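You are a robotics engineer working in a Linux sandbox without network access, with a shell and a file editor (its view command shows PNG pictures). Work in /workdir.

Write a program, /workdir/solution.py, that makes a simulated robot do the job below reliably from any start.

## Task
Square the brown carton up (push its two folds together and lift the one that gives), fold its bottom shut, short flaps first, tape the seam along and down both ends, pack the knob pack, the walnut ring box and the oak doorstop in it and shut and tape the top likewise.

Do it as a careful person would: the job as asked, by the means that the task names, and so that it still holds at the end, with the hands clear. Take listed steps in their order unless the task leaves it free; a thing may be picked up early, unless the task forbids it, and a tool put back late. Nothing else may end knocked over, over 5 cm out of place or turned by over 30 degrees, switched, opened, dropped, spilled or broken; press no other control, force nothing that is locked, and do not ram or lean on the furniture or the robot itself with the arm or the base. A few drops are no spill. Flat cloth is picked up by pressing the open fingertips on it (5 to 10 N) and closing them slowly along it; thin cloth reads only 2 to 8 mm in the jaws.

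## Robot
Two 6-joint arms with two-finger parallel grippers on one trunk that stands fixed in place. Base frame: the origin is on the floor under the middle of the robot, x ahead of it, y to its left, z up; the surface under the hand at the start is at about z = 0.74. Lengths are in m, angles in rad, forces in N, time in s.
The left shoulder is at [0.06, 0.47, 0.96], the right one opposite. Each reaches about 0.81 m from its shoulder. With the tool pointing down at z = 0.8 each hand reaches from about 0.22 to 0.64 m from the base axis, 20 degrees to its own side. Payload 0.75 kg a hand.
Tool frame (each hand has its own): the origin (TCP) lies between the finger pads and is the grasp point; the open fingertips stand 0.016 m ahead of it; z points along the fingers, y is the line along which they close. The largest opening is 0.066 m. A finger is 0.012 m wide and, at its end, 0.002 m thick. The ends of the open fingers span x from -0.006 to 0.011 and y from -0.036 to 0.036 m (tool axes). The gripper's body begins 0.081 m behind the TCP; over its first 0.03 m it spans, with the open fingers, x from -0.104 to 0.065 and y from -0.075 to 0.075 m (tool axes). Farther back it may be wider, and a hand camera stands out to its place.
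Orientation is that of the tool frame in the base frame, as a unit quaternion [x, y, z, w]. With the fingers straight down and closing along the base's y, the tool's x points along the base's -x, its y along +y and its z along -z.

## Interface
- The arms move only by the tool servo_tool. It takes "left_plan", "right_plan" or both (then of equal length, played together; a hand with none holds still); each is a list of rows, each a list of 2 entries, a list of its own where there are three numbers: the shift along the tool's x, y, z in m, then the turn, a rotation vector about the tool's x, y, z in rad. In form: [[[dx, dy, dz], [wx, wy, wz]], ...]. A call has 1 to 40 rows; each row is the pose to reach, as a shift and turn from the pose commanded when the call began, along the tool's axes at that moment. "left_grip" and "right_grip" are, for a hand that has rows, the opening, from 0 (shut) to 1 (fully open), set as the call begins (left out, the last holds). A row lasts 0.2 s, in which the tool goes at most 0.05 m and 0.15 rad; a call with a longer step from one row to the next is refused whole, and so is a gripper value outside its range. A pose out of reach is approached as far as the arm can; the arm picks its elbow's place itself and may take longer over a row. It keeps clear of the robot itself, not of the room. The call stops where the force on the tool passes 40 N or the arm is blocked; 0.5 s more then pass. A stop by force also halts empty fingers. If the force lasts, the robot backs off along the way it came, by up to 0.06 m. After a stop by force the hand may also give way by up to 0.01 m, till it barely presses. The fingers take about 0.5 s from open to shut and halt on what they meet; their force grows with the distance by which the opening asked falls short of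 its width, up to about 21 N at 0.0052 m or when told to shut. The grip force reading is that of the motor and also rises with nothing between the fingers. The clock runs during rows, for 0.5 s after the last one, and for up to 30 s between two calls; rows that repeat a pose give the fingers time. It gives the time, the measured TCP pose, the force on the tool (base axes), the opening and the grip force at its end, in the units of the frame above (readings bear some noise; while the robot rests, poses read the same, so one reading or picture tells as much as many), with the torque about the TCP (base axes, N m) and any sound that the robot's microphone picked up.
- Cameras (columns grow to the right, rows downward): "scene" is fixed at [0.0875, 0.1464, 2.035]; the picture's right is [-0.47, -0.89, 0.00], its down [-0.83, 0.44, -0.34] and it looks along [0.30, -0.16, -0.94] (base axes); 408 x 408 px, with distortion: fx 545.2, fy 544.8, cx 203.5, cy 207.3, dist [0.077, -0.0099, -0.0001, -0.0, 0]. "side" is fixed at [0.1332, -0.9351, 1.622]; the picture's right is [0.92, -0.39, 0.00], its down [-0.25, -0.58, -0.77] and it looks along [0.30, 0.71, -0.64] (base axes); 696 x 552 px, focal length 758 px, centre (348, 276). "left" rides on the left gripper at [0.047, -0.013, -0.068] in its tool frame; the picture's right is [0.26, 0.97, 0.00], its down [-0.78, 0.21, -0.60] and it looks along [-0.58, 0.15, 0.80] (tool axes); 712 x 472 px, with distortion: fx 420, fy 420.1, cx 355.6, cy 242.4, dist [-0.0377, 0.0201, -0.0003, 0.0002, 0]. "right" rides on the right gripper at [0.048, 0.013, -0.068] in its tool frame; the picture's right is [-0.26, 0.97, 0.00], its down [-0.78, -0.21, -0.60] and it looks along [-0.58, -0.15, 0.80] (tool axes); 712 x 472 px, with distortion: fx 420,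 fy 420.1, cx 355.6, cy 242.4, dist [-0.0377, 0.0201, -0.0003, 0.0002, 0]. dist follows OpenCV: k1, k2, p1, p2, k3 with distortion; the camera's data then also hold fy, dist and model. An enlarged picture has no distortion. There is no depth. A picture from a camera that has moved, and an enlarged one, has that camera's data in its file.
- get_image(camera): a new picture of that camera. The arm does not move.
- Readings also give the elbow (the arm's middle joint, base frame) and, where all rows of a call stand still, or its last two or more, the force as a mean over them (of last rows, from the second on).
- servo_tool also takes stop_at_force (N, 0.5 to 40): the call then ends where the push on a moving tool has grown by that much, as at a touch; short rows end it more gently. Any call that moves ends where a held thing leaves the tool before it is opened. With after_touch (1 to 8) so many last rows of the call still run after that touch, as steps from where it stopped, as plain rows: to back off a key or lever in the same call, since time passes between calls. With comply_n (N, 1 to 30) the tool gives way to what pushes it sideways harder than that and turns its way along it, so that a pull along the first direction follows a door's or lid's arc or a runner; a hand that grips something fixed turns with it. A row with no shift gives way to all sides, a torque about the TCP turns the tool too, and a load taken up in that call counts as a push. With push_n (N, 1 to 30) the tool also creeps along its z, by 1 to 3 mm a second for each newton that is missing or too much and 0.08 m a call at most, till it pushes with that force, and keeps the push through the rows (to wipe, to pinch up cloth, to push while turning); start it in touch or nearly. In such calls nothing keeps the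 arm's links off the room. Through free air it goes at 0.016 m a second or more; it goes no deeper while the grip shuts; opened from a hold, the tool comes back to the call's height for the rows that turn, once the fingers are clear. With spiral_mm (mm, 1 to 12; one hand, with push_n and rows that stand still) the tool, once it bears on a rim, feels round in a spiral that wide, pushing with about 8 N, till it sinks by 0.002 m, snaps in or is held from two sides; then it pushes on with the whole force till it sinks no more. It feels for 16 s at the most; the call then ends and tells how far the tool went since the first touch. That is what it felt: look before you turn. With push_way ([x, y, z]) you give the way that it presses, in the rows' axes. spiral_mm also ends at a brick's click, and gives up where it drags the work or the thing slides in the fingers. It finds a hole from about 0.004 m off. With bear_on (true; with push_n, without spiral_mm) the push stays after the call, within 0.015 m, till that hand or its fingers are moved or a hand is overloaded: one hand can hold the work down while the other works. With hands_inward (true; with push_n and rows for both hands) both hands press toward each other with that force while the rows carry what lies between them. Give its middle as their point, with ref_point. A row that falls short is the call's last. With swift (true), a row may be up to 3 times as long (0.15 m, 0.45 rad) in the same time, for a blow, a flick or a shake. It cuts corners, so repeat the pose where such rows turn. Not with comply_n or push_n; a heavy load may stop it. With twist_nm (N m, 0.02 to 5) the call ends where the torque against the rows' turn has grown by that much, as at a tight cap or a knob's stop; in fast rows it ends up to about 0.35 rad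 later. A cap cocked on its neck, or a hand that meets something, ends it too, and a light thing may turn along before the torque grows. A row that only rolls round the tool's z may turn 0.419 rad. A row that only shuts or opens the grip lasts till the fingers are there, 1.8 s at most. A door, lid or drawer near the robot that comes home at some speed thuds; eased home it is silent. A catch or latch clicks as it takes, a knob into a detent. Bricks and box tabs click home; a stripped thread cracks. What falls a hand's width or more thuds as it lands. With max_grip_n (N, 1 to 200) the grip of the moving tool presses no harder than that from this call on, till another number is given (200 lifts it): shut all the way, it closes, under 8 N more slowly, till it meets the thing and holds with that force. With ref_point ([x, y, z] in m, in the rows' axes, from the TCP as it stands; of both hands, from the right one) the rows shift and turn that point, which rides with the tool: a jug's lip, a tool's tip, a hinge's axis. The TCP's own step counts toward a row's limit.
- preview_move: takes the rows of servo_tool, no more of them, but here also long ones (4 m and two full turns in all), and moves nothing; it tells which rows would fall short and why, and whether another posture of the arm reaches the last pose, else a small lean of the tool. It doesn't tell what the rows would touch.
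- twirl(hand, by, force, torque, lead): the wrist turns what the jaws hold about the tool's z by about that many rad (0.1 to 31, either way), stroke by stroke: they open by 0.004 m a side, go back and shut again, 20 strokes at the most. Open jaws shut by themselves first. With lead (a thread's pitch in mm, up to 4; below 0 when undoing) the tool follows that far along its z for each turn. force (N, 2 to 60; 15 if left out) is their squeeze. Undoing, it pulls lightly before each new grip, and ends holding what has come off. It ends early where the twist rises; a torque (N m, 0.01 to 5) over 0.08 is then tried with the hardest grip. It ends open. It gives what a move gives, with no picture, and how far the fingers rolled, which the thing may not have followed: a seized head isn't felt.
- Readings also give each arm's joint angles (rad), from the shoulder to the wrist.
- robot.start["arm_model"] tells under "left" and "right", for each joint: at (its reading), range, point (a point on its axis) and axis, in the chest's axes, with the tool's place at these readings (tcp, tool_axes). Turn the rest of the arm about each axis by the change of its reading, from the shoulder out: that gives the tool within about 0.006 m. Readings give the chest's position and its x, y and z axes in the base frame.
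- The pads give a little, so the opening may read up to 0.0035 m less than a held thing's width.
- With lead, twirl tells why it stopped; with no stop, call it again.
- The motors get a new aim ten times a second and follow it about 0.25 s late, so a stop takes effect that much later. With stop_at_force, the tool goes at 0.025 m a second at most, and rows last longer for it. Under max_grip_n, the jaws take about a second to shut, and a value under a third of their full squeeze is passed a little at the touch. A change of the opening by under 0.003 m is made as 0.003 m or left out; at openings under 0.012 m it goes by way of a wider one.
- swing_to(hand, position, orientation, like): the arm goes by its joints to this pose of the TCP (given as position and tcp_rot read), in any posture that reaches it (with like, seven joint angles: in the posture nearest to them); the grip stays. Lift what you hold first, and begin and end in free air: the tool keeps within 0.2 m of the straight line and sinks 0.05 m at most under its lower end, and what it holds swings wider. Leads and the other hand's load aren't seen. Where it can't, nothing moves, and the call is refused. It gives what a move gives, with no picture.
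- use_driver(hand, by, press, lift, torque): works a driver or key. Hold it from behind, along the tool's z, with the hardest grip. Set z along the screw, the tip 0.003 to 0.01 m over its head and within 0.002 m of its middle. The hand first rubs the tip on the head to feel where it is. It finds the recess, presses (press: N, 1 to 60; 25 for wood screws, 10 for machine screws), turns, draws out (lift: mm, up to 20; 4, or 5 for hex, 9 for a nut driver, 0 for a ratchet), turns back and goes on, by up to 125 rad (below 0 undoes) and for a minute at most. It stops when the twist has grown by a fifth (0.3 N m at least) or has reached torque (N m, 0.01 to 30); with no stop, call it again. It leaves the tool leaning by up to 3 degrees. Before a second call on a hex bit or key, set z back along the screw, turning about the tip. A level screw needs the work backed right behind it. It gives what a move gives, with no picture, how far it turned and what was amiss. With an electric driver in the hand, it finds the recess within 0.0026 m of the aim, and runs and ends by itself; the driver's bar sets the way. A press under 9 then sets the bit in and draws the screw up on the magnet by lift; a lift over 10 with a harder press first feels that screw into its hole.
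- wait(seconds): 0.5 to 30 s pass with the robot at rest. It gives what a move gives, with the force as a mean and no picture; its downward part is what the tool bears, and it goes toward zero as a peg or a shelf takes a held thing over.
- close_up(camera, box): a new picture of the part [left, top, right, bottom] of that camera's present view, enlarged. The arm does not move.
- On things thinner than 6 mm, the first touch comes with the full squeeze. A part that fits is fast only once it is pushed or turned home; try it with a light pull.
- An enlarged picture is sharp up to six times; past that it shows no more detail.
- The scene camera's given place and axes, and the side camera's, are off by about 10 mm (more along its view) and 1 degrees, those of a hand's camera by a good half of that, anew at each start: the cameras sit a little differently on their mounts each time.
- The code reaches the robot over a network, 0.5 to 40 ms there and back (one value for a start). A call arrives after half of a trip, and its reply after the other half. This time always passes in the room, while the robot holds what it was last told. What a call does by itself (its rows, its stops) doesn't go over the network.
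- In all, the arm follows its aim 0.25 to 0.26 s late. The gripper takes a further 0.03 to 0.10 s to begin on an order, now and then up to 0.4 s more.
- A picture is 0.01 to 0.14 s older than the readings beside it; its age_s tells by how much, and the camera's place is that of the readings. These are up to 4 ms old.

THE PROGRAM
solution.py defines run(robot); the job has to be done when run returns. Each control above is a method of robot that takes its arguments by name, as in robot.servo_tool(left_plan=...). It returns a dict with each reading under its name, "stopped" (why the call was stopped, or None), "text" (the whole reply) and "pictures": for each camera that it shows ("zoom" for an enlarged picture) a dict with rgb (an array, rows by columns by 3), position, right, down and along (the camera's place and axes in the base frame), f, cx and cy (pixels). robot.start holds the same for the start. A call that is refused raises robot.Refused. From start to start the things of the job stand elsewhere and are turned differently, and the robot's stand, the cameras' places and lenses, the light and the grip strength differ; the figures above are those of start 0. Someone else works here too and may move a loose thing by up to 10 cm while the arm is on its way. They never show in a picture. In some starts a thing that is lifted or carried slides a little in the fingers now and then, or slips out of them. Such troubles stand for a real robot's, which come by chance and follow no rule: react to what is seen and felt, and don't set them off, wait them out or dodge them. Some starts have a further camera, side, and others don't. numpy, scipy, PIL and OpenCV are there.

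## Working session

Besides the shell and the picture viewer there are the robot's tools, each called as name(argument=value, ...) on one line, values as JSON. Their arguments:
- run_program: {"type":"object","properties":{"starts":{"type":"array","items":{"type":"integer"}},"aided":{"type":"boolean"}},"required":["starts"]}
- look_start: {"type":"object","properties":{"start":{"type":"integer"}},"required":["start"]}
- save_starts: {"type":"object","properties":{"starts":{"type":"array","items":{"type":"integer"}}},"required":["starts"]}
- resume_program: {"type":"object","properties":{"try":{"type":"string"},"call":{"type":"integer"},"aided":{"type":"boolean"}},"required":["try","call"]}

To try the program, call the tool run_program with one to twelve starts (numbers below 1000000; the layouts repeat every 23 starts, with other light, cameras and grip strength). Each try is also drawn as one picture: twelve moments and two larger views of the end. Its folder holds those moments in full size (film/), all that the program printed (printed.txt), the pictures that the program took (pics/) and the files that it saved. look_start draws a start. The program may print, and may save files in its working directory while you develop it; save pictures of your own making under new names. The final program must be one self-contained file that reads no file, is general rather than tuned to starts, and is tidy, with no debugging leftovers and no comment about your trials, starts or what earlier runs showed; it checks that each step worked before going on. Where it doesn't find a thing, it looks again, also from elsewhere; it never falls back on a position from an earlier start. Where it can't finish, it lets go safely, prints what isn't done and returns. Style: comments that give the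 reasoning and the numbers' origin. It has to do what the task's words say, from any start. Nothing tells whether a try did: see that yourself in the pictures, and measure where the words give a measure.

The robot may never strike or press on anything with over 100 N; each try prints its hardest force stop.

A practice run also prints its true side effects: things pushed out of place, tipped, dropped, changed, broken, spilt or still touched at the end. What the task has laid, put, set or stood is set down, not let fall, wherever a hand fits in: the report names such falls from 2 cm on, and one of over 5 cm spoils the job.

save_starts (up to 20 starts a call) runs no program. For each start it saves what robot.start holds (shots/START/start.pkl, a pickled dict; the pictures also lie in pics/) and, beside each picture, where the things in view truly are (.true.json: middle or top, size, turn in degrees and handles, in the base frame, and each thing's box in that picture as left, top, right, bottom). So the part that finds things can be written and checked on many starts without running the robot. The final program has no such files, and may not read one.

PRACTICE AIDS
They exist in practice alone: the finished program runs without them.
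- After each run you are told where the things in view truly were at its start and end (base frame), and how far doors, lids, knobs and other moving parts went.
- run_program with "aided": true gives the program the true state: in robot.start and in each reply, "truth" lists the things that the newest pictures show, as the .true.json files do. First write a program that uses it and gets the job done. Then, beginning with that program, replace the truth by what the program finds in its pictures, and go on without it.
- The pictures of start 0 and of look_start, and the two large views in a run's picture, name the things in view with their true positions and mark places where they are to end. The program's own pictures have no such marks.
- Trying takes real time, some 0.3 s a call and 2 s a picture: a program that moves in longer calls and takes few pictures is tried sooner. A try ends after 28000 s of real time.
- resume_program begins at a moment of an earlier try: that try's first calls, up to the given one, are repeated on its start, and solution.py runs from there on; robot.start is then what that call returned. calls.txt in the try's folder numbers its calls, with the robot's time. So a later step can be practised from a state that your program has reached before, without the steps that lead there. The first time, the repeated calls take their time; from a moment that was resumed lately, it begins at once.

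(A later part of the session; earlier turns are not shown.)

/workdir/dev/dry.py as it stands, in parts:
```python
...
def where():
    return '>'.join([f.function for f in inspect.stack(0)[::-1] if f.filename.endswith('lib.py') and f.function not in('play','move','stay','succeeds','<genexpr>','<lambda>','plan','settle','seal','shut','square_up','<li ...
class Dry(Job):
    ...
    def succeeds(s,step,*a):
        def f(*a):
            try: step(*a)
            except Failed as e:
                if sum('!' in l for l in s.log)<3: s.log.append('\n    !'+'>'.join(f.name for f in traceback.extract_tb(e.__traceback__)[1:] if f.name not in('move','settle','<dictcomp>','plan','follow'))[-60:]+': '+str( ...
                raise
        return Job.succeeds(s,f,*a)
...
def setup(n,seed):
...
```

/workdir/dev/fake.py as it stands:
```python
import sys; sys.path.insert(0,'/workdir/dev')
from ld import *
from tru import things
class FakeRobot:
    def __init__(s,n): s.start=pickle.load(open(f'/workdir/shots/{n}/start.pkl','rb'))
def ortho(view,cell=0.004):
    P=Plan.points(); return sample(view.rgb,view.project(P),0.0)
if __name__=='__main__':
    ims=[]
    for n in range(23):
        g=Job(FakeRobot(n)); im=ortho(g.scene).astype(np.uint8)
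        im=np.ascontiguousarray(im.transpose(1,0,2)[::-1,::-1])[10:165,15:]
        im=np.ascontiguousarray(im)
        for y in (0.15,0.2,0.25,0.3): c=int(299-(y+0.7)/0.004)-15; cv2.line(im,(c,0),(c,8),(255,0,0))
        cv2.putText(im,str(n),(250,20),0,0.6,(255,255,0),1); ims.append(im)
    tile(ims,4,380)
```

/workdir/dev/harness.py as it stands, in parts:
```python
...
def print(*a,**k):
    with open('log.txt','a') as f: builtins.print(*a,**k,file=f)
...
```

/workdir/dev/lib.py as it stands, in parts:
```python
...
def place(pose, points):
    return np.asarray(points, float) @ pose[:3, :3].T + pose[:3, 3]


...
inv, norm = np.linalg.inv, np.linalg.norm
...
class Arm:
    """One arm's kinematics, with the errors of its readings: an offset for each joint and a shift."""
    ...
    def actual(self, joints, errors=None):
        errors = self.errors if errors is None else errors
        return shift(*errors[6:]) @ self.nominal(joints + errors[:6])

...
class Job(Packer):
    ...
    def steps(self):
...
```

```bash
cd /workdir; grep -n -A14 "def obstacles" src/[b-z]*.py; sed -n 1,111p src/i_flaps.py; sed -n 86,104p src/d_things.py; grep -n -A28 "def seat" src/*.py
```

```text
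src/e_look.py:14:    def obstacles(self):
src/e_look.py-15-        carton = self.carton
src/e_look.py-16-        return [(*carton.state[:2], carton.size / 2 + 0.03, carton.top + 0.025)] if carton.top > TABLE + 0.03 else []
src/e_look.py-17-
src/e_look.py-18-    def others(self, thing):
src/e_look.py-19-        return [solid for other in (self.carton, self.gun, *self.items) if other.seen and other is not thing
src/e_look.py-20-                for solid in other.solids()]
src/e_look.py-21-
src/e_look.py-22-    def match(self, thing, views, state, glimpse=False):
src/e_look.py-23-        """Takes the state that fits the pictures best near a given one, if they bear it out.
src/e_look.py-24-
src/e_look.py-25-        If a glimpse will do, a thing that the arms hide almost wholly keeps its state unless what shows of it disagrees.
src/e_look.py-26-        """
src/e_look.py-27-        loads = [place(arm.pose, solid) for arm in self.arms for solid in arm.load]
src/e_look.py-28-        for view in views:


# ------------------------------------------------------------------------------------------- flaps

TAPE_YAW = -36      # with the seam at this slant, the right arm gets the tape gun round both ends


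def on_flap(angle, radius, gap):
    """A point outside a flap that is folded by an angle: how far inward of its crease, and how far above."""
    return radius * sin(angle) - gap * cos(angle), radius * cos(angle) + gap * sin(angle)


class Folder(Turner):
    """Folds the upper flaps.

    The fingertips hardly slide on card, so they follow the flaps' arcs. At first they also draw toward the
    creases, which holds the light carton down.
    """

    def fold_along(self, angles, hands, force, backing=None):
        """Folds in small stages with the force that the creases take, against each other or a hand that backs the carton."""
        for before, angle in itertools.pairwise(angles):
            ahead = {arm: (hands(angle + 1)[arm] - pose)[:3, 3] for arm, pose in hands(angle).items()}
            paths = together([hands(a) for a in np.linspace(before, angle, 4)])
            push = {arm: force * way / norm(way) for arm, way in ahead.items()}
            if backing:     # its joints' friction bears the rest
                paths[backing], push[backing] = backing.goal, np.r_[-0.65 * sum(push.values())[:2], backing.force[2]]
            self.move(paths, step=0.008, push=push)
            if backing:     # else the carton would tip instead
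                self.catch_up([backing], 0.006, LEVEL)
            self.catch_up(ahead, within=0.004)
            self.debug(angle)
            if any((arm.goal - arm.pose)[:3, 3] @ way / norm(way) > 0.008 for arm, way in ahead.items()):
                raise Failed("the flaps jam")

    def fold_short_flaps(self):
        """Creases both short flaps far inward and holds them there, so that they stay about level by themselves.

        A flap springs back by a little less than half, and the long flaps pass over the short ones from 82 degrees on.
        """
        def tips(inward, up, lean=25):
            return {arm: self.carton.facing(-90) @ turn_z(90) @ shift(0, arm.side * (HALF_LENGTH - inward), self.rim + up)
                    @ arm.leaning(lean, 0) @ shift(x=-0.0035) for arm in self.arms}

        def hands(angle):
            inward, up = on_flap(angle, np.interp(angle, (0, 50), (0.056, 0.042)), 0.004)
            return tips(inward, up - BOARD, np.interp(angle, (100, 140), (25, 10)))

        def plan():
            self.turn_by_flap(on_table(*WORK, -90), slack=2.0)
            return together([tips(-0.05, 0.10), tips(-0.02, 0.053), hands(90), hands(155)])

        self.close_in(self.carton, plan, grip=0.0)
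        self.settle(tips(-0.02, 0.053), within=0.003)
        self.fold_along((0, 15, 35, 60, 85, 110, 135), hands, 3.5)
        self.move(together([hands(145), hands(155)]), step=0.008, push={arm: arm.force for arm in self.arms})
        self.debug(155)
        self.robot.wait(seconds=20)
        self.move(together([tips(0.03, -0.03, 15), tips(0.036, 0.05), tips(0, 0.10)]), step=0.012)
        before = self.carton.pose
        self.expect(before, self.rim, short=85)
        self.find_standing()
        self.debug("creased")
        if distance(before, self.carton.pose)[0] > 0.02:
            raise Failed("the carton slid aside as the short flaps were folded")

    def on_long_flap(self, arm, inward, up, lean=None):
        """A hand with its fingertips on its long flap; the shut right one faces the gap of the open left one.

        The right arm comes square to the seam, so it has to lean less, and the other way up, to stay within its wrist's range.
        """
        attitude = arm.leaning(lean or 45, 90) if arm is self.left else arm.leaning(28, -90)
        return (self.carton.facing(TAPE_YAW) @ shift(-0.01, arm.side * (HALF_WIDTH - inward), self.rim + up)
                @ attitude @ shift(x=-0.0035))

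    def fold_long_flaps(self):
        """Folds the long flaps in turn; then the left hand reaches over the seam and holds both, which frees the right.

        The left hand backs the wall while the right one folds, which then holds the carton down for the left one.
        """
        left, right, hand = self.left, self.right, self.on_long_flap

        def arc(arm, angle, gap=0.005):
            return {arm: hand(arm, *on_flap(angle, np.interp(angle, (0, 45), (0.054, 0.046)), gap))}

        def plan():
            (self.turn_by_walls if self.flaps[2] else self.turn_by_flap)(on_table(*WORK - 0.008, TAPE_YAW))
            return together([{arm: hand(arm, *spot) for arm in self.arms}
                             for spot in ((-0.06, 0.10), (-0.005, 0.054), (0.046, 0.005))])

        self.close_in(self.carton, plan, grip={left: 1.0, right: 0.0})
        self.settle({left: hand(left, -0.02, 0.008), **arc(right, 0, gap=0.025)}, within=0.003)
        self.settle({left: hand(left, -0.003, 0.008), **arc(right, 0, gap=0.008)}, within=0.003, step=0.008)
        self.flaps = self.flaps[:2] + (65, 65)      # from now on they are shut, or sprung back to about 50 degrees
        self.fold_along((0, 15, 30, 48, 70), partial(arc, right), 5.5, backing=left)
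        self.press(arc(right, 90), 10, within=4, step=0.008)
        self.debug("one")
        self.settle({left: [hand(left, -0.02, 0.015), arc(left, 0, gap=0.02)[left]]}, within=0.004, step=0.015)
        self.fold_along((0, 15, 30, 48, 70), partial(arc, left), 5.5, backing=right)
        self.move({**arc(left, 90), **arc(right, 90)}, step=0.008, push={arm: (0, 0, -7) for arm in self.arms})
        self.carton.state[4:] = 90
        self.glance(self.carton)
        self.debug("shut")
        self.settle({left: [hand(left, 0.05, 0.021, 55), hand(left, 0.082, 0.021, 58)]}, 0.006, LEVEL, step=0.008)
        self.press({left: hand(left, 0.082, 0.006, 58)}, 20, step=0.008)
        left.busy = True
        self.move({right: hand(right, 0.0, 0.10)})
        self.park(right)
        self.debug("held")
        if abs(left.pose[2, 3] - TABLE - self.rim - 0.006) > 0.007 or not self.glance(self.carton, glimpse=True):
            raise Failed("the long flaps do not lie flat")
    return np.array([(x + radius * cos(a), y + radius * sin(a), z) for a in range(0, 360, 15) for z in zs]) / 1000


# The tape gun as it lies, its nose toward +x: roll and handle; hub and handle as they show; the middle of the roller.
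GUN_SHAPE = [cylinder(38, 9, 54, (3, 53)),
             np.vstack([block((-152, -22), (-28.5, -6), (17, 39)), block((-152, -22), (-23.5, -11), (12, 44))])]
GUN_MARKS = [cylinder(39, 9, 37, (52, 55)),
             np.vstack([block((-152, -20), (-29.5, -5), (17, 39)), block((-152, -20), (-24.5, -10), (12, 44))])]
# Fallen on its hub, it shows its plate, which leaves in sight only the handle and a segment of the hub's other end.
FALLEN_SHAPE = [solid * (1, -1, 1) for solid in GUN_SHAPE]
FALLEN_MARKS = [np.minimum(cylinder(37, -9, 37, (53,)), (1, -0.024, 1)), np.minimum(GUN_MARKS[1] * (1, -1, 1), (-0.042, 1, 1))]
ROLLER = np.array([0.141, -0.050, 0.029])
# Seen edge on, the gun also shows its roller and the tape that runs to it. It can come to stand so, on roll and handle.
WHOLE_GUN = GUN_SHAPE + [np.vstack([cylinder(141, -50, 12.5, (5, 53)), block((79,), (43,), (5, 53))])]
STANDING_GUN = [place(shift(z=0.049) @ turn_y(-21) @ turn_x(-90) @ shift(z=-0.029), solid) for solid in WHOLE_GUN]

# Flat, the carton's x runs from the fold that stays down to the one that gives; +y is its top.
FLAT_SHAPE = [block((-161.3, 161.3), (-48, 48), (0, 9)), block((-157.6, 157.6), (-114, 114), (0, 9))]

src/f_items.py:143:    def seat(self, arm, grip, shape, field, views, swivels=(0,), twist=0.02):
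src/f_items.py-144-        """Sees how a thing sits in the fingers, where it may slide and swivel. Returns that grip and how well it fits."""
src/f_items.py-145-        def solids(x):
src/f_items.py-146-            return [place(arm.pose @ motion(x[:3], x[3:]) @ inv(grip), solid) for solid in shape]
src/f_items.py-147-
src/f_items.py-148-        spread = np.array([0.005, 0.001, 0.005, twist, 0.07, twist])
src/f_items.py-149-        found, support, _ = max((fit(views, field, solids, np.radians([0, 0, 0, 0, swivel, 0]), spread)
src/f_items.py-150-                                 for swivel in swivels), key=lambda result: result[1])
src/f_items.py-151-        self.debug("seat", found, support, (views, solids(found), arm.pose))
src/f_items.py-152-        grip = grip @ inv(motion(found[:3], found[3:])) if support > 0.55 else grip
src/f_items.py-153-        arm.load = [place(inv(grip), solid) for solid in shape]
src/f_items.py-154-        return grip, support
src/f_items.py-155-
src/f_items.py-156-    def check_hold(self, arm, item, grip):
src/f_items.py-157-        if arm.width < 0.012:
src/f_items.py-158-            raise Failed(f"the {item.name} is not in the hand")
src/f_items.py-159-        return self.seat(arm, grip, item.shape(), item.field, [self.hand_view(arm)])[0]
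src/f_items.py-160-
src/f_items.py-161-    def pick(self, item, choose):
src/f_items.py-162-        """Takes the item up as choose() has it, which returns a way and a place; returns arm, grip and that place."""
src/f_items.py-163-        def plan():
src/f_items.py-164-            chosen[:] = way, _ = choose()
src/f_items.py-165-            hand = item.pose @ way.grip
src/f_items.py-166-            return {way.arm: [self.over(hand), hand]}
src/f_items.py-167-
src/f_items.py-168-        def nearer():
src/f_items.py-169-            arm, grip = chosen[0]
src/f_items.py-170-            self.settle({arm: shift(z=0.028) @ item.pose @ grip}, step=0.015)
src/f_items.py-171-
```

```bash
cd /workdir; cat runs/114_start130/pics/441_zoom.json | head -c 600; echo; cat dev/lay.py; cat dev/harness.py | head -80
```

```text
{"position": [0.6716, -0.1016, 2.0364], "right": [0.1016, 0.9948, 0.0], "down": [0.97, -0.099, -0.2222], "along": [-0.2211, 0.0226, -0.975], "f": 1164.8, "cx": 67.2, "cy": 439.3, "age_s": 0.053}
from fake import *
LEFT=[.244,.256,.30,.265,.241,.24,.15,.256,.145,.21,.187,.24,.20,.256,.25,.24,.145,.16,.316,.277,.196,.166,.286]
def layout(n,cls=Job):
    g=cls(FakeRobot(n)); T=things(n)
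    def st(t): c=t.get('centre',t.get('top')); return np.array([c[0],c[1],t['yaw']],float)
    for it in g.items: it.state=st(T[it.name]); it.seen=True
    g.gun.state=st(T['red tape gun']) if 'red tape gun' in T else np.array([.46,LEFT[n]-.70,12.]); g.gun.seen=True
    c=st(T['brown carton']) if 'brown carton' in T else np.array([.473,-.233,-128.])
    c[:2]+=0.064*np.array([cos(c[2]),sin(c[2])]); g.carton.state=c; g.carton.seen=True
    g.leaf=st(T['carton leaflet']) if 'carton leaflet' in T else None
    return g
if __name__=='__main__':
  for n in range(23):
    g=layout(n)
    print(n,[round(np.vstack(t.solids())[:,0].max(),3) for t in (g.carton,*g.items)],round(place(g.gun.pose,ROLLER)[0]+.0125,3),g.leaf is not None and round(g.leaf[0]-.085,3), g.leaf is not None and things(n)['carton leaflet']['size'])


# ================= development harness (not part of the final program) =================
import pickle, os, time, traceback
np.set_printoptions(precision=4, suppress=True, linewidth=200)
import sys,types
def _reg():
    m=types.ModuleType(__name__); m.__dict__.update(globals()); sys.modules[__name__]=m
class Spy:
    def __init__(s,r,n=0): s.r=r; s.n=n; s.start=r.start; s.Refused=r.Refused; s.last=r.start; s.T={}; s.note(r.start); s.g=None
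    def note(s,r):
        s.last=r
        for t in r.get('truth',[]): s.T[t['name']]=dict(t,n=s.n)
    def __getattr__(s,name):
        def f(**k):
            r=getattr(s.r,name)(**k); s.n+=1; _trace(s,name,k,r); s.note(r)
            if r.get('stopped'): print(s.n,'STOP',r['stopped'][:110])
            if r.get('sound'): print(s.n,'SOUND',r['sound'])
            return r
        return f
    def car(s,tag=''):
        T={t['name'].replace('brown carton','').strip():t for t in s.last.get('truth',[]) if 'brown carton' in t['name']}
        c=T.get(''); w=T.get('left wall') or T.get('right wall') or {}
        print(s.n,tag,':',*((*np.int32(np.round(np.array(c['centre'])*1e3)),int(c['yaw']),c['tilt']) if c else ()),'W',w.get('now'),' '.join(''.join(x[0] for x in n.split()[:2])+f"{t['now']:.0f}" for n,t in sorted(T.items(),key=lambda a:a[0].split()[1:]+[a[0]]) if 'flap' in n and abs(t['now'])>2),end='')
def dump(obj,f):
    _reg(); r=obj.robot; obj.robot=None
    try: pickle.dump(obj,open(f,'wb'))
    finally: obj.robot=r
def load(f,robot=None):
    _reg(); o=pickle.load(open(f,'rb')); o.robot=robot; return o
_play=Mover.play
def _dplay(s,postures,**k):
    n0=s.robot.n
    try: _play(s,postures,**k)
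    except Failed as e:
        print(s.robot.n,'PLAY',str(e)[:130])
        if 'row' in str(e) and 'force' not in str(e):
            for a,P in postures.items():
                P=np.array(P); i=np.argmin([distance(a.nominal(q),a.reading)[1]+5*distance(a.nominal(q),a.reading)[0] for q in P]); print('   ',a.name,i,len(P),'plan',P[i],'read',a.joints)
        raise
Mover.play=_dplay
QUIET=False
def _note(s,thing,views,state,support,in_sight):
    R=s.robot; n={'carton':'brown carton','tape gun':'red tape gun'}.get(thing.name,thing.name); t=R.T.get(n)
    if not(QUIET and support>=.8 and in_sight>=.35): print(R.n,'see',thing.name[:6],np.round(state[:2]*1e3).astype(int),np.round(state[2:]).astype(int),'%.2f %.2f'%(support,in_sight),'|',t and (t['centre'][:2],t['yaw']) if t and t['n']>=R.n-1 else '')
    for i,v in enumerate(views):
        im=np.uint8(np.clip(v.rgb,0,255)).copy()
        for q in thing.outline(state): cv2.polylines(im,[cv2.convexHull(np.int32(v.project(q)*16))],True,(0,255,0) if support>=.7 and in_sight>=.25 else (255,0,0),1,cv2.LINE_AA,4)
        cv2.putText(im,f'{R.n} {support:.2f}',(4,22),0,0.8,(0,0,255),2); cv2.imwrite(f'see_{R.n:03d}_{i}.jpg',im[...,::-1])
Watcher.note=_note
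def _dbg(s,*a):
    R=s.robot
    if isinstance(a[0],str) and a[0]=='seat':
        print(R.n,'hold',a[0][:4],np.r_[a[1][:3]*1e3,np.degrees(a[1][3:])].round().astype(int),'%.2f'%a[2],['%.3f'%h.width for h in s.arms]); return
    if R.aided and not any(t["name"]=="brown carton" for t in R.last.get("truth",[])): R.get_image(camera="scene")
    R.car(' '.join(str(np.round(x).astype(int) if isinstance(x,list) else x) for x in a if isinstance(x,(str,int,float)) or isinstance(x,list) and len(x)==3))
    for h in s.arms: print(' |',h.name[0],*((h.goal-h.pose)[:3,3]*1e3).round().astype(int),'w%.0f'%(h.width*1e3),end='')
    print()
Job.debug=_dbg
def begin(robot,res=None):
    R=Spy(robot,res[1] if res else 0); R.aided='truth' in robot.start
    R.g=load(f'/workdir/runs/{res[0]}/at_{res[1]}.pkl',R) if res else Job(R)
    return R.g
def mark(g,tag):
    print('==',tag,g.robot.n); dump(g,f'at_{g.robot.n}.pkl')
SHOT=[0]
def shot(g,tag,point=None,size=0.4,side=True,hand=None):
    """debug pictures: scene zoom and side zoom about a point"""
    R=g.robot; point=np.array(point if point is not None else (*g.carton.state[:2],0.84)); ims=[]
    ims.append(g.zoom(point,size).rgb)
    if side and 'side' in R.start['pictures']:
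        v=View(R.start['pictures']['side'],np.eye(4)); h=min(size/2/v.pixel_size(point),270); u,w=np.clip(v.project(point),h,v.size-h)
        ims.append(R.close_up(camera='side',box=[int(u-h),int(w-h),int(u+h),int(w+h)])['pictures']['zoom']['rgb'])
    if hand: ims.append(R.get_image(camera=hand)['pictures'][hand]['rgb'])
    for i,im in enumerate(ims):
        im=np.uint8(np.clip(im,0,255)).copy(); cv2.putText(im,f'{R.n} {tag}',(4,26),0,0.9,(255,0,0),2); cv2.imwrite(f'shot_{R.n:03d}_{i}.jpg',im[...,::-1])
def guarded(f):
    def run(robot):
        try: f(robot)
        except Exception:
```

```bash
cd /workdir; cat > dev/gr.py <<'E'
from dry import *
import dry
_route=Arm.route
LOG=[]
def route(s,end,obst):
    p=_route(s,end,obst)
    if s.load:
        L=np.vstack(s.load).mean(0); c=np.array([place(s.actual(q),L) for q in p]); e=np.array([place(s.actual(q),L) for q in (s.posture,end)])
        way=norm(np.diff(np.vstack([e[:1],c]),axis=0),axis=1).sum()
        if c[:,0].min()<min(0.31,e[:,0].min()-0.015) or way>2*norm(e[1]-e[0])+0.15:
            LOG.append('\n    d %s %s way %.2f/%.2f minx %.2f maxz %.2f from %s to %s'%(where()[-40:],s.name,way,norm(e[1]-e[0]),c[:,0].min(),c[:,2].max(),e[0].round(2),e[1].round(2)))
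    return p
Arm.route=route
class Tr(Dry):
    def take_gun(s):
        s.carton.state[:2]+=s.rng.uniform((-.008,-.022),(.008,.005)); Dry.take_gun(s)
dry.Dry=Tr
def sim(a):
    n,seed,last=a; LOG.clear(); g=setup(n,seed)
    for name,step in list(g.steps())[2:last]:
        if not any(g.succeeds(step) for _ in range(2)): g.log.append('NOT DONE '+name); break
        g.log.append('|')
    print(n,seed,''.join(g.log),*LOG,*['\n    x %s %s %.0f'%(*k,d*1e3) for k,d in g.hits.items() if 'swing' in k[1] and not(k[0]=='stand' and 'bring' in k[1])],flush=True)
if __name__=='__main__':
    seeds=eval(sys.argv[1]); last=int(sys.argv[2]); ns=list(map(int,sys.argv[3:])) or range(23)
    from multiprocessing import Pool
    Pool(2).map(sim,[(n,s,last) for s in seeds for n in ns],1)
E
cd dev; time OMP_NUM_THREADS=1 python3 gr.py [0] 99 2>&1 | cut -c1-170
```

```text
0 0 ko||||k|o|w|| 
    d bring_gun>swing_gun>swing right way 0.76/0.07 minx 0.17 maxz 1.01 from [ 0.45 -0.27  0.91] to [ 0.39 -0.27  0.91] 
    d bring_gun>swing_gun>swing right way 0.34/0.07 minx 0.30 maxz 0.98 from [ 0.39 -0.27  0.91] to [ 0.33 -0.31  0.91] 
    d bring_gun>swing_gun>swing right way 0.76/0.07 minx 0.17 maxz 1.01 from [ 0.45 -0.27  0.91] to [ 0.39 -0.27  0.91]
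1 0 ow||||o|kk|w|| 
    d bring_gun>swing_gun>swing right way 0.73/0.07 minx 0.18 maxz 1.01 from [ 0.45 -0.27  0.91] to [ 0.39 -0.27  0.91]
2 0 wko||||k|o|w|| 
    d bring_gun>swing_gun>swing right way 0.74/0.07 minx 0.17 maxz 1.01 from [ 0.45 -0.27  0.91] to [ 0.39 -0.27  0.91] 
    d bring_gun>swing_gun>swing right way 0.33/0.07 minx 0.30 maxz 0.97 from [ 0.39 -0.27  0.91] to [ 0.33 -0.31  0.91] 
    d put_gun_back>swing_gun>swing right way 0.78/0.07 minx 0.09 maxz 1.00 from [ 0.32 -0.33  0.91] to [ 0.36 -0.28  0.91] 
    d put_gun_back>swing_gun>swing right way 0.32/0.07 minx 0.32 maxz 0.97 from [ 0.36 -0.28  0.91] to [ 0.42 -0.26  0.91] 
    d bring_gun>swing_gun>swing right way 0.74/0.07 minx 0.17 maxz 1.01 from [ 0.45 -0.27  0.91] to [ 0.39 -0.27  0.91]
3 0 kow||||k|o|w||
4 0 wk||||k|o|w|| 
    d bring_gun>swing_gun>swing right way 0.73/0.07 minx 0.20 maxz 1.01 from [ 0.45 -0.27  0.91] to [ 0.39 -0.27  0.91] 
    d bring_gun>swing_gun>swing right way 0.33/0.07 minx 0.31 maxz 0.97 from [ 0.39 -0.27  0.91] to [ 0.33 -0.31  0.91] 
    d put_gun_back>swing_gun>swing right way 0.32/0.07 minx 0.33 maxz 0.97 from [ 0.36 -0.28  0.91] to [ 0.42 -0.26  0.91] 
    d close_in>approach>swing left way 0.71/0.22 minx 0.36 maxz 1.03 from [0.51 0.1  0.82] to [0.36 0.01 0.96] 
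    d bring_gun>swing_gun>swing right way 0.73/0.07 minx 0.20 maxz 1.01 from [ 0.45 -0.27  0.91] to [ 0.39 -0.27  0.91]
5 0 oww||||o|kk|w|| 
    d bring_gun>swing_gun>swing right way 0.76/0.07 minx 0.16 maxz 1.01 from [ 0.45 -0.27  0.91] to [ 0.39 -0.27  0.91] 
    d bring_gun>swing_gun>swing right way 0.34/0.07 minx 0.30 maxz 0.98 from [ 0.39 -0.27  0.91] to [ 0.33 -0.31  0.91] 
    d put_gun_back>swing_gun>swing right way 0.83/0.07 minx 0.09 maxz 1.01 from [ 0.32 -0.33  0.91] to [ 0.36 -0.28  0.91] 
    d put_gun_back>swing_gun>swing right way 0.34/0.07 minx 0.32 maxz 0.98 from [ 0.36 -0.28  0.91] to [ 0.42 -0.26  0.91] 
    d bring_gun>swing_gun>swing right way 0.76/0.07 minx 0.16 maxz 1.01 from [ 0.45 -0.27  0.91] to [ 0.39 -0.27  0.91] 
    d bring_gun>swing_gun>swing right way 0.47/0.07 minx 0.33 maxz 1.05 from [ 0.39 -0.27  0.91] to [ 0.33 -0.31  0.91]
6 0 wko||||k|o|w|| 
    d set_down>approach>swing right way 1.37/0.55 minx 0.22 maxz 1.05 from [0.34 0.04 0.84] to [ 0.59 -0.45  0.84] 
    d bring_gun>swing_gun>swing right way 0.72/0.07 minx 0.19 maxz 1.02 from [ 0.45 -0.27  0.91] to [ 0.38 -0.27  0.91] 
    d bring_gun>swing_gun>swing right way 0.33/0.07 minx 0.31 maxz 0.98 from [ 0.38 -0.27  0.91] to [ 0.33 -0.31  0.91] 
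    d put_gun_back>swing_gun>swing right way 0.32/0.07 minx 0.33 maxz 0.97 from [ 0.36 -0.28  0.91] to [ 0.42 -0.26  0.91]
8 0 ok||||k|o|w|| 
    d bring_gun>swing_gun>swing right way 0.73/0.07 minx 0.19 maxz 1.02 from [ 0.46 -0.27  0.91] to [ 0.39 -0.27  0.91] 
    d bring_gun>swing_gun>swing right way 0.33/0.07 minx 0.31 maxz 0.98 from [ 0.39 -0.27  0.91] to [ 0.34 -0.31  0.91] 
    d put_gun_back>swing_gun>swing right way 0.33/0.07 minx 0.33 maxz 0.98 from [ 0.36 -0.28  0.91] to [ 0.43 -0.26  0.91] 
    d close_in>approach>swing left way 0.69/0.24 minx 0.36 maxz 1.03 from [0.52 0.12 0.83] to [0.36 0.01 0.97] 
    d bring_gun>swing_gun>swing right way 0.73/0.07 minx 0.19 maxz 1.02 from [ 0.46 -0.27  0.91] to [ 0.39 -0.27  0.91] 
    d bring_gun>swing_gun>swing right way 0.28/0.07 minx 0.34 maxz 1.00 from [ 0.39 -0.27  0.91] to [ 0.34 -0.31  0.91] 
    d put_gun_back>swing_gun>swing right way 0.79/0.07 minx 0.11 maxz 1.01 from [ 0.32 -0.33  0.91] to [ 0.36 -0.28  0.91]
7 0 kwo||||o|k|w|| 
    d bring_gun>swing_gun>swing right way 0.74/0.07 minx 0.18 maxz 1.01 from [ 0.45 -0.27  0.91] to [ 0.39 -0.27  0.91] 
    d bring_gun>swing_gun>swing right way 0.34/0.07 minx 0.31 maxz 0.97 from [ 0.39 -0.27  0.91] to [ 0.34 -0.31  0.91] 
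    d put_gun_back>swing_gun>swing right way 0.33/0.07 minx 0.33 maxz 0.97 from [ 0.36 -0.28  0.91] to [ 0.43 -0.26  0.91] 
    d bring_gun>swing_gun>swing right way 0.74/0.07 minx 0.18 maxz 1.01 from [ 0.45 -0.27  0.91] to [ 0.39 -0.27  0.91]
9 0 wk||||k|oo|w|| 
    d bring_gun>swing_gun>swing right way 0.75/0.07 minx 0.19 maxz 1.02 from [ 0.46 -0.27  0.91] to [ 0.39 -0.27  0.91] 
    d bring_gun>swing_gun>swing right way 0.34/0.07 minx 0.31 maxz 0.98 from [ 0.39 -0.27  0.91] to [ 0.34 -0.31  0.91] 
    d put_gun_back>swing_gun>swing right way 0.79/0.07 minx 0.10 maxz 1.01 from [ 0.32 -0.33  0.91] to [ 0.36 -0.28  0.91] 
    d put_gun_back>swing_gun>swing right way 0.33/0.07 minx 0.33 maxz 0.98 from [ 0.36 -0.28  0.91] to [ 0.43 -0.26  0.91] 
    d set_down>approach>swing left way 1.57/0.07 minx 0.19 maxz 1.10 from [0.5  0.1  0.84] to [0.45 0.16 0.84] 
    d close_in>approach>swing left way 0.67/0.22 minx 0.37 maxz 1.03 from [0.41 0.16 0.82] to [ 0.37 -0.    0.96]
10 0 wook||||k|o|w|| 
    d close_in>approach>swing left way 0.67/0.22 minx 0.37 maxz 1.03 from [0.46 0.15 0.82] to [0.37 0.02 0.96]
11 0 wo||||o|kk|w|| 
    d bring_gun>swing_gun>swing right way 0.73/0.07 minx 0.18 maxz 1.01 from [ 0.45 -0.27  0.91] to [ 0.39 -0.27  0.91] 
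    d bring_gun>swing_gun>swing right way 0.33/0.07 minx 0.30 maxz 0.97 from [ 0.39 -0.27  0.91] to [ 0.34 -0.31  0.91] 
    d put_gun_back>swing_gun>swing right way 0.78/0.07 minx 0.10 maxz 1.00 from [ 0.32 -0.33  0.91] to [ 0.36 -0.28  0.91] 
    d put_gun_back>swing_gun>swing right way 0.32/0.07 minx 0.33 maxz 0.97 from [ 0.36 -0.28  0.91] to [ 0.43 -0.26  0.91] 
    d set_down>approach>swing left way 1.60/0.07 minx 0.21 maxz 1.08 from [0.59 0.16 0.82] to [0.52 0.18 0.82]
12 0 ok||||o|kk|w|| 
    d bring_gun>swing_gun>swing right way 0.71/0.07 minx 0.19 maxz 1.01 from [ 0.45 -0.27  0.91] to [ 0.39 -0.27  0.91] 
    d bring_gun>swing_gun>swing right way 0.32/0.07 minx 0.31 maxz 0.97 from [ 0.39 -0.27  0.91] to [ 0.34 -0.31  0.91] 
    d put_gun_back>swing_gun>swing right way 0.32/0.07 minx 0.33 maxz 0.98 from [ 0.36 -0.28  0.91] to [ 0.43 -0.26  0.91] 
    d set_down>approach>swing left way 1.25/0.06 minx 0.23 maxz 1.08 from [0.46 0.18 0.83] to [0.41 0.16 0.83] 
    d close_in>approach>swing left way 1.54/0.20 minx 0.25 maxz 1.11 from [0.33 0.16 0.82] to [0.36 0.02 0.96]
13 0 owk||||k|o|w|| 
    d set_down>approach>swing right way 0.72/0.25 minx 0.54 maxz 1.01 from [ 0.55 -0.04  0.81] to [ 0.54 -0.29  0.81] 
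    d bring_gun>swing_gun>swing right way 0.75/0.07 minx 0.17 maxz 1.01 from [ 0.46 -0.27  0.91] to [ 0.39 -0.27  0.91] 
    d bring_gun>swing_gun>swing right way 0.34/0.07 minx 0.30 maxz 0.97 from [ 0.39 -0.27  0.91] to [ 0.34 -0.31  0.91] 
    d put_gun_back>swing_gun>swing right way 0.49/0.07 minx 0.39 maxz 1.09 from [ 0.36 -0.28  0.91] to [ 0.43 -0.26  0.91] 
    d close_in>approach>swing left way 0.68/0.24 minx 0.34 maxz 1.14 from [0.47 0.17 0.83] to [0.36 0.02 0.97] 
    d bring_gun>swing_gun>swing right way 0.75/0.07 minx 0.17 maxz 1.01 from [ 0.46 -0.27  0.91] to [ 0.39 -0.27  0.91] 
    d put_gun_back>swing_gun>swing right way 0.83/0.07 minx 0.09 maxz 1.01 from [ 0.32 -0.33  0.91] to [ 0.36 -0.28  0.91]
14 0 wo||||o|kk|w|| 
    d bring_gun>swing_gun>swing right way 0.74/0.07 minx 0.18 maxz 1.01 from [ 0.45 -0.27  0.91] to [ 0.38 -0.27  0.91] 
    d bring_gun>swing_gun>swing right way 0.34/0.07 minx 0.30 maxz 0.97 from [ 0.38 -0.27  0.91] to [ 0.33 -0.31  0.91] 
    d put_gun_back>swing_gun>swing right way 0.82/0.07 minx 0.10 maxz 1.01 from [ 0.32 -0.34  0.91] to [ 0.36 -0.28  0.91] 
    d put_gun_back>swing_gun>swing right way 0.34/0.07 minx 0.33 maxz 0.98 from [ 0.36 -0.28  0.91] to [ 0.42 -0.26  0.91] 
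    d bring_gun>swing_gun>swing right way 0.74/0.07 minx 0.18 maxz 1.01 from [ 0.45 -0.27  0.91] to [ 0.38 -0.27  0.91] 
    d bring_gun>swing_gun>swing right way 0.29/0.07 minx 0.33 maxz 1.01 from [ 0.38 -0.27  0.91] to [ 0.33 -0.31  0.91] 
    d put_gun_back>swing_gun>swing right way 0.81/0.07 minx 0.10 maxz 1.01 from [ 0.32 -0.34  0.91] to [ 0.36 -0.28  0.91]
16 0 kwo||||k|o|w|| 
    d bring_gun>swing_gun>swing right way 0.73/0.07 minx 0.18 maxz 1.01 from [ 0.45 -0.27  0.91] to [ 0.39 -0.27  0.91] 
    d bring_gun>swing_gun>swing right way 0.29/0.07 minx 0.34 maxz 1.00 from [ 0.39 -0.27  0.91] to [ 0.34 -0.31  0.91]
15 0 wo||||o|kk|ww|| 
    d bring_gun>swing_gun>swing right way 0.72/0.06 minx 0.19 maxz 1.02 from [ 0.45 -0.26  0.91] to [ 0.38 -0.27  0.91] 
    d bring_gun>swing_gun>swing right way 0.32/0.06 minx 0.31 maxz 0.97 from [ 0.38 -0.27  0.91] to [ 0.33 -0.31  0.91] 
    d put_gun_back>swing_gun>swing right way 0.31/0.06 minx 0.33 maxz 0.97 from [ 0.36 -0.28  0.91] to [ 0.42 -0.26  0.91] 
    d set_down>approach>swing right way 1.21/0.01 minx 0.22 maxz 1.05 from [ 0.62 -0.32  0.84] to [ 0.61 -0.32  0.84] 
    d bring_gun>swing_gun>swing right way 0.72/0.06 minx 0.19 maxz 1.02 from [ 0.45 -0.26  0.91] to [ 0.38 -0.27  0.91] 
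    d bring_gun>swing_gun>swing right way 0.29/0.06 minx 0.33 maxz 1.00 from [ 0.38 -0.27  0.91] to [ 0.33 -0.31  0.91]
17 0 owkk||||k|o|w|| 
    d bring_gun>swing_gun>swing right way 0.74/0.07 minx 0.19 maxz 1.01 from [ 0.47 -0.27  0.91] to [ 0.4  -0.26  0.91] 
    d bring_gun>swing_gun>swing right way 0.34/0.07 minx 0.30 maxz 0.98 from [ 0.4  -0.26  0.91] to [ 0.34 -0.3   0.91] 
    d put_gun_back>swing_gun>swing right way 0.83/0.07 minx 0.10 maxz 1.01 from [ 0.33 -0.33  0.91] to [ 0.37 -0.27  0.91] 
    d put_gun_back>swing_gun>swing right way 0.34/0.07 minx 0.33 maxz 0.98 from [ 0.37 -0.27  0.91] to [ 0.44 -0.26  0.91] 
    d bring_gun>swing_gun>swing right way 0.74/0.07 minx 0.19 maxz 1.01 from [ 0.47 -0.27  0.91] to [ 0.4  -0.26  0.91]
19 0 ko||||o|k|w|| 
    d bring_gun>swing_gun>swing right way 0.74/0.07 minx 0.18 maxz 1.01 from [ 0.45 -0.27  0.91] to [ 0.39 -0.27  0.91]
18 0 wko||||o|k|w||
21 0 kwo||||k|o|w|| 
    d bring_gun>swing_gun>swing right way 0.71/0.07 minx 0.19 maxz 1.01 from [ 0.45 -0.27  0.91] to [ 0.39 -0.27  0.91] 
    d bring_gun>swing_gun>swing right way 0.32/0.07 minx 0.30 maxz 0.97 from [ 0.39 -0.27  0.91] to [ 0.34 -0.31  0.91] 
    d put_gun_back>swing_gun>swing right way 0.78/0.07 minx 0.11 maxz 1.01 from [ 0.32 -0.33  0.91] to [ 0.36 -0.28  0.91] 
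    d put_gun_back>swing_gun>swing right way 0.32/0.07 minx 0.33 maxz 0.98 from [ 0.36 -0.28  0.91] to [ 0.43 -0.26  0.91]
20 0 wkk||
    !shut>lay_tape>hold_down: the left arm does not reach [ 0.376 -0.031  0.929] ||k|oo|w|| 
    d set_down>approach>swing left way 2.32/0.29 minx 0.03 maxz 1.19 from [ 0.58 -0.01  0.81] to [0.31 0.09 0.81] 
    d bring_gun>swing_gun>swing right way 0.75/0.07 minx 0.17 maxz 1.01 from [ 0.45 -0.27  0.91] to [ 0.39 -0.27  0.91] 
    d bring_gun>swing_gun>swing right way 0.34/0.07 minx 0.30 maxz 0.98 from [ 0.39 -0.27  0.91] to [ 0.34 -0.31  0.91] 
    d put_gun_back>swing_gun>swing right way 0.78/0.07 minx 0.09 maxz 1.01 from [ 0.32 -0.33  0.91] to [ 0.36 -0.28  0.91] 
    d put_gun_back>swing_gun>swing right way 0.32/0.07 minx 0.33 maxz 0.97 from [ 0.36 -0.28  0.91] to [ 0.43 -0.26  0.91] 
    d set_down>approach>swing left way 0.43/0.06 minx 0.47 maxz 1.02 from [0.55 0.14 0.84] to [0.49 0.16 0.84] 
    d close_in>approach>swing left way 0.69/0.24 minx 0.36 maxz 1.03 from [0.48 0.16 0.82] to [ 0.36 -0.    0.96] 
    d bring_gun>swing_gun>swing right way 0.75/0.07 minx 0.17 maxz 1.01 from [ 0.45 -0.27  0.91] to [ 0.39 -0.27  0.91]
22 0 ok||||k|o|w|| 
    d bring_gun>swing_gun>swing right way 0.75/0.07 minx 0.17 maxz 1.01 from [ 0.45 -0.27  0.91] to [ 0.39 -0.27  0.91] 
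    d bring_gun>swing_gun>swing right way 0.34/0.07 minx 0.30 maxz 0.97 from [ 0.39 -0.27  0.91] to [ 0.34 -0.31  0.91] 
    d put_gun_back>swing_gun>swing right way 0.48/0.07 minx 0.39 maxz 1.09 from [ 0.36 -0.28  0.91] to [ 0.43 -0.26  0.91] 
    d close_in>approach>swing right way 1.28/0.37 minx 0.24 maxz 1.05 from [ 0.58 -0.3   0.82] to [ 0.37 -0.03  0.96]
real	3m0.059s
user	5m10.463s
sys	0m0.580s
```

```bash
cd /workdir; grep -l "left the tool" runs/*/printed.txt runs/*/log.txt 2>/dev/null | while read f; do echo "$f: $(grep -m3 'left the tool' $f | cut -c1-60 | tr '\n' '|')"; done | tail -40; sed -n 1,142p src/f_items.py
```

```text
runs/109_start102/printed.txt: Trouble: stopped in row 7 (right hand): the held thing left |
runs/113_start113/printed.txt: Trouble: stopped in row 7 (right hand): the held thing left |
runs/113_start118/printed.txt: Trouble: stopped in row 7 (left hand): the held thing left t|
runs/113_start123/printed.txt: Trouble: stopped in row 6 (right hand): the held thing left |
runs/114_start125/printed.txt: Trouble: stopped in row 8 (right hand): the held thing left |
runs/114_start130/printed.txt: Trouble: stopped in row 13 (right hand): the held thing left|
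runs/090_start5/log.txt: 731 STOP stopped in row 15 (right hand): the held thing left|731 PLAY stopped in row 15 (right hand): the held thing left|731 FAIL shut>seal>take_gun : stopped in row 15 (right hand)|
runs/090_start6/log.txt: 105 STOP stopped in row 19 (right hand): the held thing left|105 PLAY stopped in row 19 (right hand): the held thing left|105 FAIL set_aside>set_down>approach>swing : stopped in row |
runs/091_start3/log.txt: 346 STOP stopped in row 7 (right hand): the held thing left |346 PLAY stopped in row 7 (right hand): the held thing left |346 FAIL shut>take_gun>settle : stopped in row 7 (right hand|
runs/091_start5/log.txt: 364 STOP stopped in row 7 (right hand): the held thing left |364 PLAY stopped in row 7 (right hand): the held thing left |364 FAIL shut>take_gun>settle : stopped in row 7 (right hand|
runs/092_start10/log.txt: 197 STOP stopped in row 7 (right hand): the held thing left |197 PLAY stopped in row 7 (right hand): the held thing left |197 FAIL set_aside>pick : stopped in row 7 (right hand): the|
runs/092_start2/log.txt: 440 STOP stopped in row 6 (right hand): the held thing left |440 PLAY stopped in row 6 (right hand): the held thing left |440 FAIL shut>take_gun>settle : stopped in row 6 (right hand|
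runs/092_start6/log.txt: 99 STOP stopped in row 7 (right hand): the held thing left t|99 PLAY stopped in row 7 (right hand): the held thing left t|99 FAIL set_aside>pick : stopped in row 7 (right hand): the |
runs/093_start10/log.txt: 384 STOP stopped in row 7 (right hand): the held thing left |384 PLAY stopped in row 7 (right hand): the held thing left |384 FAIL shut>take_gun>settle : stopped in row 7 (right hand|
runs/094_start22/log.txt: 153 STOP stopped in row 7 (right hand): the held thing left |153 PLAY stopped in row 7 (right hand): the held thing left |153 FAIL set_aside>pick : stopped in row 7 (right hand): the|
runs/094_start24/log.txt: 509 STOP stopped in row 4 (right hand): the held thing left |509 PLAY stopped in row 4 (right hand): the held thing left |509 FAIL shut>tidy_gun>put_gun_back>settle : stopped in row |
runs/094_start28/log.txt: 614 STOP stopped in row 10 (right hand): the held thing left|614 PLAY stopped in row 10 (right hand): the held thing left|614 FAIL shut>bring_gun>swing_gun>swing : stopped in row 10 |
runs/095_start20/log.txt: 495 STOP stopped in row 7 (left hand): the held thing left t|495 PLAY stopped in row 7 (left hand): the held thing left t|495 FAIL set_aside>pick : stopped in row 7 (left hand): the |
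runs/095_start24/log.txt: 574 STOP stopped in row 6 (right hand): the held thing left |574 PLAY stopped in row 6 (right hand): the held thing left |574 FAIL pack>pick : stopped in row 6 (right hand): the held|
runs/095_start32/log.txt: 331 STOP stopped in row 10 (right hand): the held thing left|331 PLAY stopped in row 10 (right hand): the held thing left|331 FAIL shut>take_gun>settle : stopped in row 10 (right han|
runs/096_start23/log.txt: 584 STOP stopped in row 7 (left hand): the held thing left t|584 PLAY stopped in row 7 (left hand): the held thing left t|584 FAIL pack>pick : stopped in row 7 (left hand): the held |
runs/096_start28/log.txt: 885 STOP stopped in row 8 (right hand): the held thing left |885 PLAY stopped in row 8 (right hand): the held thing left |885 FAIL shut>tidy_gun>put_gun_back>swing_gun>swing : stoppe|
runs/096_start32/log.txt: 558 STOP stopped in row 5 (right hand): the held thing left |558 PLAY stopped in row 5 (right hand): the held thing left |558 FAIL shut>bring_gun : stopped in row 5 (right hand): the|
runs/096_start40/log.txt: 186 STOP stopped in row 7 (right hand): the held thing left |186 PLAY stopped in row 7 (right hand): the held thing left |186 FAIL set_aside>pick : stopped in row 7 (right hand): the|
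runs/099_start28/log.txt: 503 STOP stopped in row 6 (left hand): the held thing left t|503 PLAY stopped in row 6 (left hand): the held thing left t|503 FAIL set_aside>pick : stopped in row 6 (left hand): the |
runs/099_start32/log.txt: 185 STOP stopped in row 7 (right hand): the held thing left |185 PLAY stopped in row 7 (right hand): the held thing left |185 FAIL set_aside>pick : stopped in row 7 (right hand): the|
runs/099_start43/log.txt: 396 STOP stopped in row 20 (right hand): the held thing left|396 PLAY stopped in row 20 (right hand): the held thing left|396 FAIL shut>tidy_gun>put_gun_back>swing_gun>swing : stoppe|
runs/100_start48/log.txt: 690 STOP stopped in row 7 (right hand): the held thing left |690 PLAY stopped in row 7 (right hand): the held thing left |690 FAIL shut>bring_gun>swing_gun>swing : stopped in row 7 (|
runs/100_start49/log.txt: 125 STOP stopped in row 6 (left hand): the held thing left t|125 PLAY stopped in row 6 (left hand): the held thing left t|125 FAIL set_aside>pick : stopped in row 6 (left hand): the |
runs/100_start51/log.txt: 130 STOP stopped in row 7 (right hand): the held thing left |130 PLAY stopped in row 7 (right hand): the held thing left |130 FAIL set_aside>pick : stopped in row 7 (right hand): the|
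runs/101_start52/log.txt: 666 STOP stopped in row 7 (right hand): the held thing left |666 PLAY stopped in row 7 (right hand): the held thing left |666 FAIL pack>pick : stopped in row 7 (right hand): the held|
runs/101_start60/log.txt: 535 STOP stopped in row 6 (left hand): the held thing left t|535 PLAY stopped in row 6 (left hand): the held thing left t|535 FAIL set_aside>pick : stopped in row 6 (left hand): the |
runs/101_start62/log.txt: 347 STOP stopped in row 11 (right hand): the held thing left|347 PLAY stopped in row 11 (right hand): the held thing left|347 FAIL shut>take_gun>settle : stopped in row 11 (right han|
runs/107_start64/log.txt: 124 STOP stopped in row 27 (right hand): the held thing left|124 PLAY stopped in row 27 (right hand): the held thing left|124 FAIL drop>approach>swing : stopped in row 27 (right hand|
runs/112_start20/log.txt: 145 STOP stopped in row 6 (right hand): the held thing left |145 PLAY stopped in row 6 (right hand): the held thing left |145 FAIL set_aside>pick : stopped in row 6 (right hand): the|


# ------------------------------------------------------------------------------------ moving items

WORK = np.array([0.37, -0.03])      # where both hands reach all of the standing carton
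# What the standing carton takes up as it is turned there, and the hands' bulky sides as they turn it over.
STANDING_ROOM = [place(on_table(*WORK), solid) for solid in (
    cylinder(0, 0, 125, (0, 160)), block((-50, 50), (150, 215), (0, 160)), block((-50, 50), (-215, -150), (0, 160)))]
PACKING_PLACE = on_table(*WORK) @ shift(-0.005, 0.015)      # the left arm is at full stretch here
PACK_TILT = 24      # lifts the hand's bulky side over the carton's standing flap

# A way to take an item: the arm, and the hand's pose in the item's frame.
Way = namedtuple("Way", "arm grip")


class Handler(Watcher):
    """Picks the items up and sets them aside."""

    packing = False     # the carton stands where it will while the next item is taken up

    def survey(self):
        """Finds everything, and which part of the table is there to set things on."""
        for thing in (self.carton, self.gun, *self.items):
            self.find(thing)
        self.park()
        # The things have been laid out well clear of the stands.
        self.left.far = self.right.far = far = max(self.left.far, np.vstack(self.others(None))[:, 0].max() + 0.025)
        x, y, _ = Plan.points().T.swapaxes(1, 2)
        self.table = self.table_top(self.overview()) & (x > 0.282) & (x < far - 0.009) & (y > self.gun.state[1])
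        self.feel_table()

    def table_top(self, view):
        """The cells of the grey surface that runs on from between the things without a sharp edge; its shadows are soft."""
        points = Plan.points()
        pixels = view.project(points)
        steps = cv2.morphologyEx(np.dstack([view.light, view.warm]), cv2.MORPH_GRADIENT, np.ones((3, 3))).max(2)
        light, warm, step = sample(view.light, pixels, -9.0), sample(view.warm, pixels), sample(steps, pixels)
        bare = (light > -0.7) & (light < 0.25) & (np.abs(warm) < 0.2) & (step < 0.15)
        _, parts = cv2.connectedComponents(cv2.morphologyEx(np.uint8(bare), cv2.MORPH_OPEN, np.ones((7, 7))))
        feet = np.vstack(self.others(None))
        between = Plan.covered([np.array([thing.pose[:3, 3] for thing in (self.carton, self.gun, *self.items)])])
        top = Plan.covered([np.vstack([feet, points[np.isin(parts, parts[between]) & (parts > 0)]])], 1.0)
        return cv2.erode(np.uint8(top), np.ones((3, 3))) > 0    # which keeps things off its wooden edge

    def feel_table(self):
        """Lowers each shut hand on a bare spot until it stays behind, which ties the heights of arms and camera to the table."""
        touches = []
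        for arm in self.arms:
            spots = Plan.points()[self.table & ~Plan.covered(self.others(None), 1.0, 0.035)]
            spots = (shift(*spot) @ DOWN for spot in spots[np.argsort(norm(spots - (*WORK, TABLE), axis=1))])
            spot = next(spot for spot in spots if norm(arm.wrist(spot)) < arm.REACH - 0.02)
            self.approach({arm: [shift(z=0.1) @ spot, spot]}, grip=0.0)
            self.move({arm: shift(z=0.058) @ spot})     # no thing is this tall, in case one is put there
            self.learn([arm])
            while arm.pose[2, 3] - arm.goal[2, 3] < 0.006:
                if arm.goal[2, 3] < TABLE - 0.03:
                    raise Failed("the table is not felt")
                self.rise([arm], -0.008 if arm.goal[2, 3] > TABLE + 0.01 else -0.004)
            touches.append((arm, arm.joints, inv(arm.nominal(arm.joints)) @ arm.reading))
            self.debug("felt %.4f" % arm.pose[2, 3])
            self.rise([arm], 0.1)
            self.park(arm)
            for thing in (self.carton, *self.items):
                self.find(thing)
            if (Plan.covered(self.others(None), 1.0, 0.018) & Plan.covered([spot[None, :3, 3]])).any():
                raise Failed("something has been put where the table was to be felt")
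        self.touches = touches
        self.solve()

    @staticmethod
    def over(hand):
        """A pose short of a grip, from which the hand's camera sees what is to be gripped."""
        return shift(z=0.03) @ hand @ shift(0.02, 0, -0.05)

    def in_the_way_of(self, item, *more, margin=0.0):
        """Heights over the table, each with the cells in which something reaches up to it."""
        solids = self.others(item) + list(more)
        return [(high, Plan.covered([s for s in solids if low < s[:, 2].max() - TABLE <= high], 1.0, margin))
                for low, high in ((0.015, 0.042), (0.042, 0.065), (0.065, 0.18))]

    @staticmethod
    def has_room(start, end, width, blocked):
        """Whether a hand passes from one pose to another without meeting anything."""
        solids = [np.vstack(ends) for ends in zip(hand_at(start, width), hand_at(end, width))]
        return not any(cells.any() and (Plan.covered(solids, height) & cells).any() for height, cells in blocked)

    def can_work(self, arm, hand, item, blocked):
        """Whether the arm gets down to a grip on the table, with room for the opened fingers."""
        if norm(arm.wrist(hand)) > arm.REACH - 0.005 or not self.has_room(self.over(hand), hand, item.opening, blocked):
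            return False
        posture = arm.posture_for([hand, self.over(hand)])
        return posture is not None and posture[4] > 0 and arm.stays_clear([posture], TABLE + 0.003, margin=0.01)

    def ways(self, item, pose, blocked, leans):
        """The ways to take an item at a pose: those that serve for packing, and others for each of the leans.

        A hand that tilts along the item, or leans a little across it, reaches farther.
        """
        grips = [item.grip(turn, item.off_centre, PACK_TILT) for turn in range(0, 360, item.period)]
        for lean, tilt, turn in itertools.product(leans, (20, 0, 45, -20, -45), range(0, 360, min(item.period, 180))):
            along = 0.03 * cos(turn) if item.wedge else -0.8 * item.off_centre * tilt / 45
            grips.append(item.grip(turn, along, tilt, lean))
        return (Way(arm, grip) for grip, arm in itertools.product(grips, self.arms)
                if self.can_work(arm, pose @ grip, item, blocked))

    def free_spots(self, item, zones):
        """Poses for the item on the table, outside the zones and clear of all else; the remotest first."""
        gun = place(self.gun.pose, np.vstack([*GUN_SHAPE, ROLLER]))
        taken = [Plan.covered(self.others(item), 1.0, 0.018), Plan.covered([gun], 1.0, 0.045), *zones]
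        free, points, spots = np.uint8(self.table & ~np.any(taken, axis=0)), Plan.points(), []
        for yaw in range(0, 360, 30):
            corners = place(turn_z(yaw), item.shape()[0])[:, :2] / Plan.CELL + 17
            footprint = cv2.fillConvexPoly(np.zeros((35, 35), np.uint8), cv2.convexHull(np.int32(corners + 0.5)), 1)
            spots += [(x, y, yaw) for x, y, _ in points[cv2.erode(free, footprint) > 0]]
        spots = np.random.default_rng(0).permutation(spots)[:400]
        return [on_table(*spot) for spot in sorted(spots, key=lambda spot: -spot[0] - abs(spot[1]))]

    def plan_move(self, item, zones):
        """A way and a spot outside the first zone, and as many more as can be; if possible one to pack the item from.

        Where no arm reaches both the item and such a spot, it is a spot from which the other arm can go on.
        """
        def moves(start, spots, leans):
            ways = list(self.ways(item, start, now, leans))
            return ((way, spot) for spot in spots for way in ways if self.can_work(way.arm, spot @ way.grip, item, now))

        now = self.in_the_way_of(item)
        carton = place(self.carton.facing(0) if self.packing else PACKING_PLACE, block((-105, 105), (-76, 76), (0, 166)))
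        later, ample = (self.in_the_way_of(item, carton, margin=margin) for margin in (0, 0.008))
        midway = self.free_spots(item, [])
        midway.sort(key=lambda spot: norm(spot[:2, 3] - (0.3, -0.1 * np.sign(item.state[1]))))
        demands = [(zones[:count], leans) for count in range(len(zones), 0, -1) for leans in ((), (0,))]
        for outside, leans in demands or [([], ())]:
            goals = [spot for spot in self.free_spots(item, outside) if any(self.ways(item, spot, later, leans))]
            goals.sort(key=lambda spot: not any(self.ways(item, shift(0.008) @ spot, ample, leans)))    # some to spare
            relays = (move for move in itertools.islice(moves(item.pose, midway, (0, 15, -15)), 0, 100, 10)
                      if any(moves(move[1], goals, (0,))))
            direct = itertools.chain(moves(item.pose, goals, (0,)), moves(item.pose, goals, (15, -15)))
            if move := next(direct, None) or next(relays, None):
                return move
        return None
```

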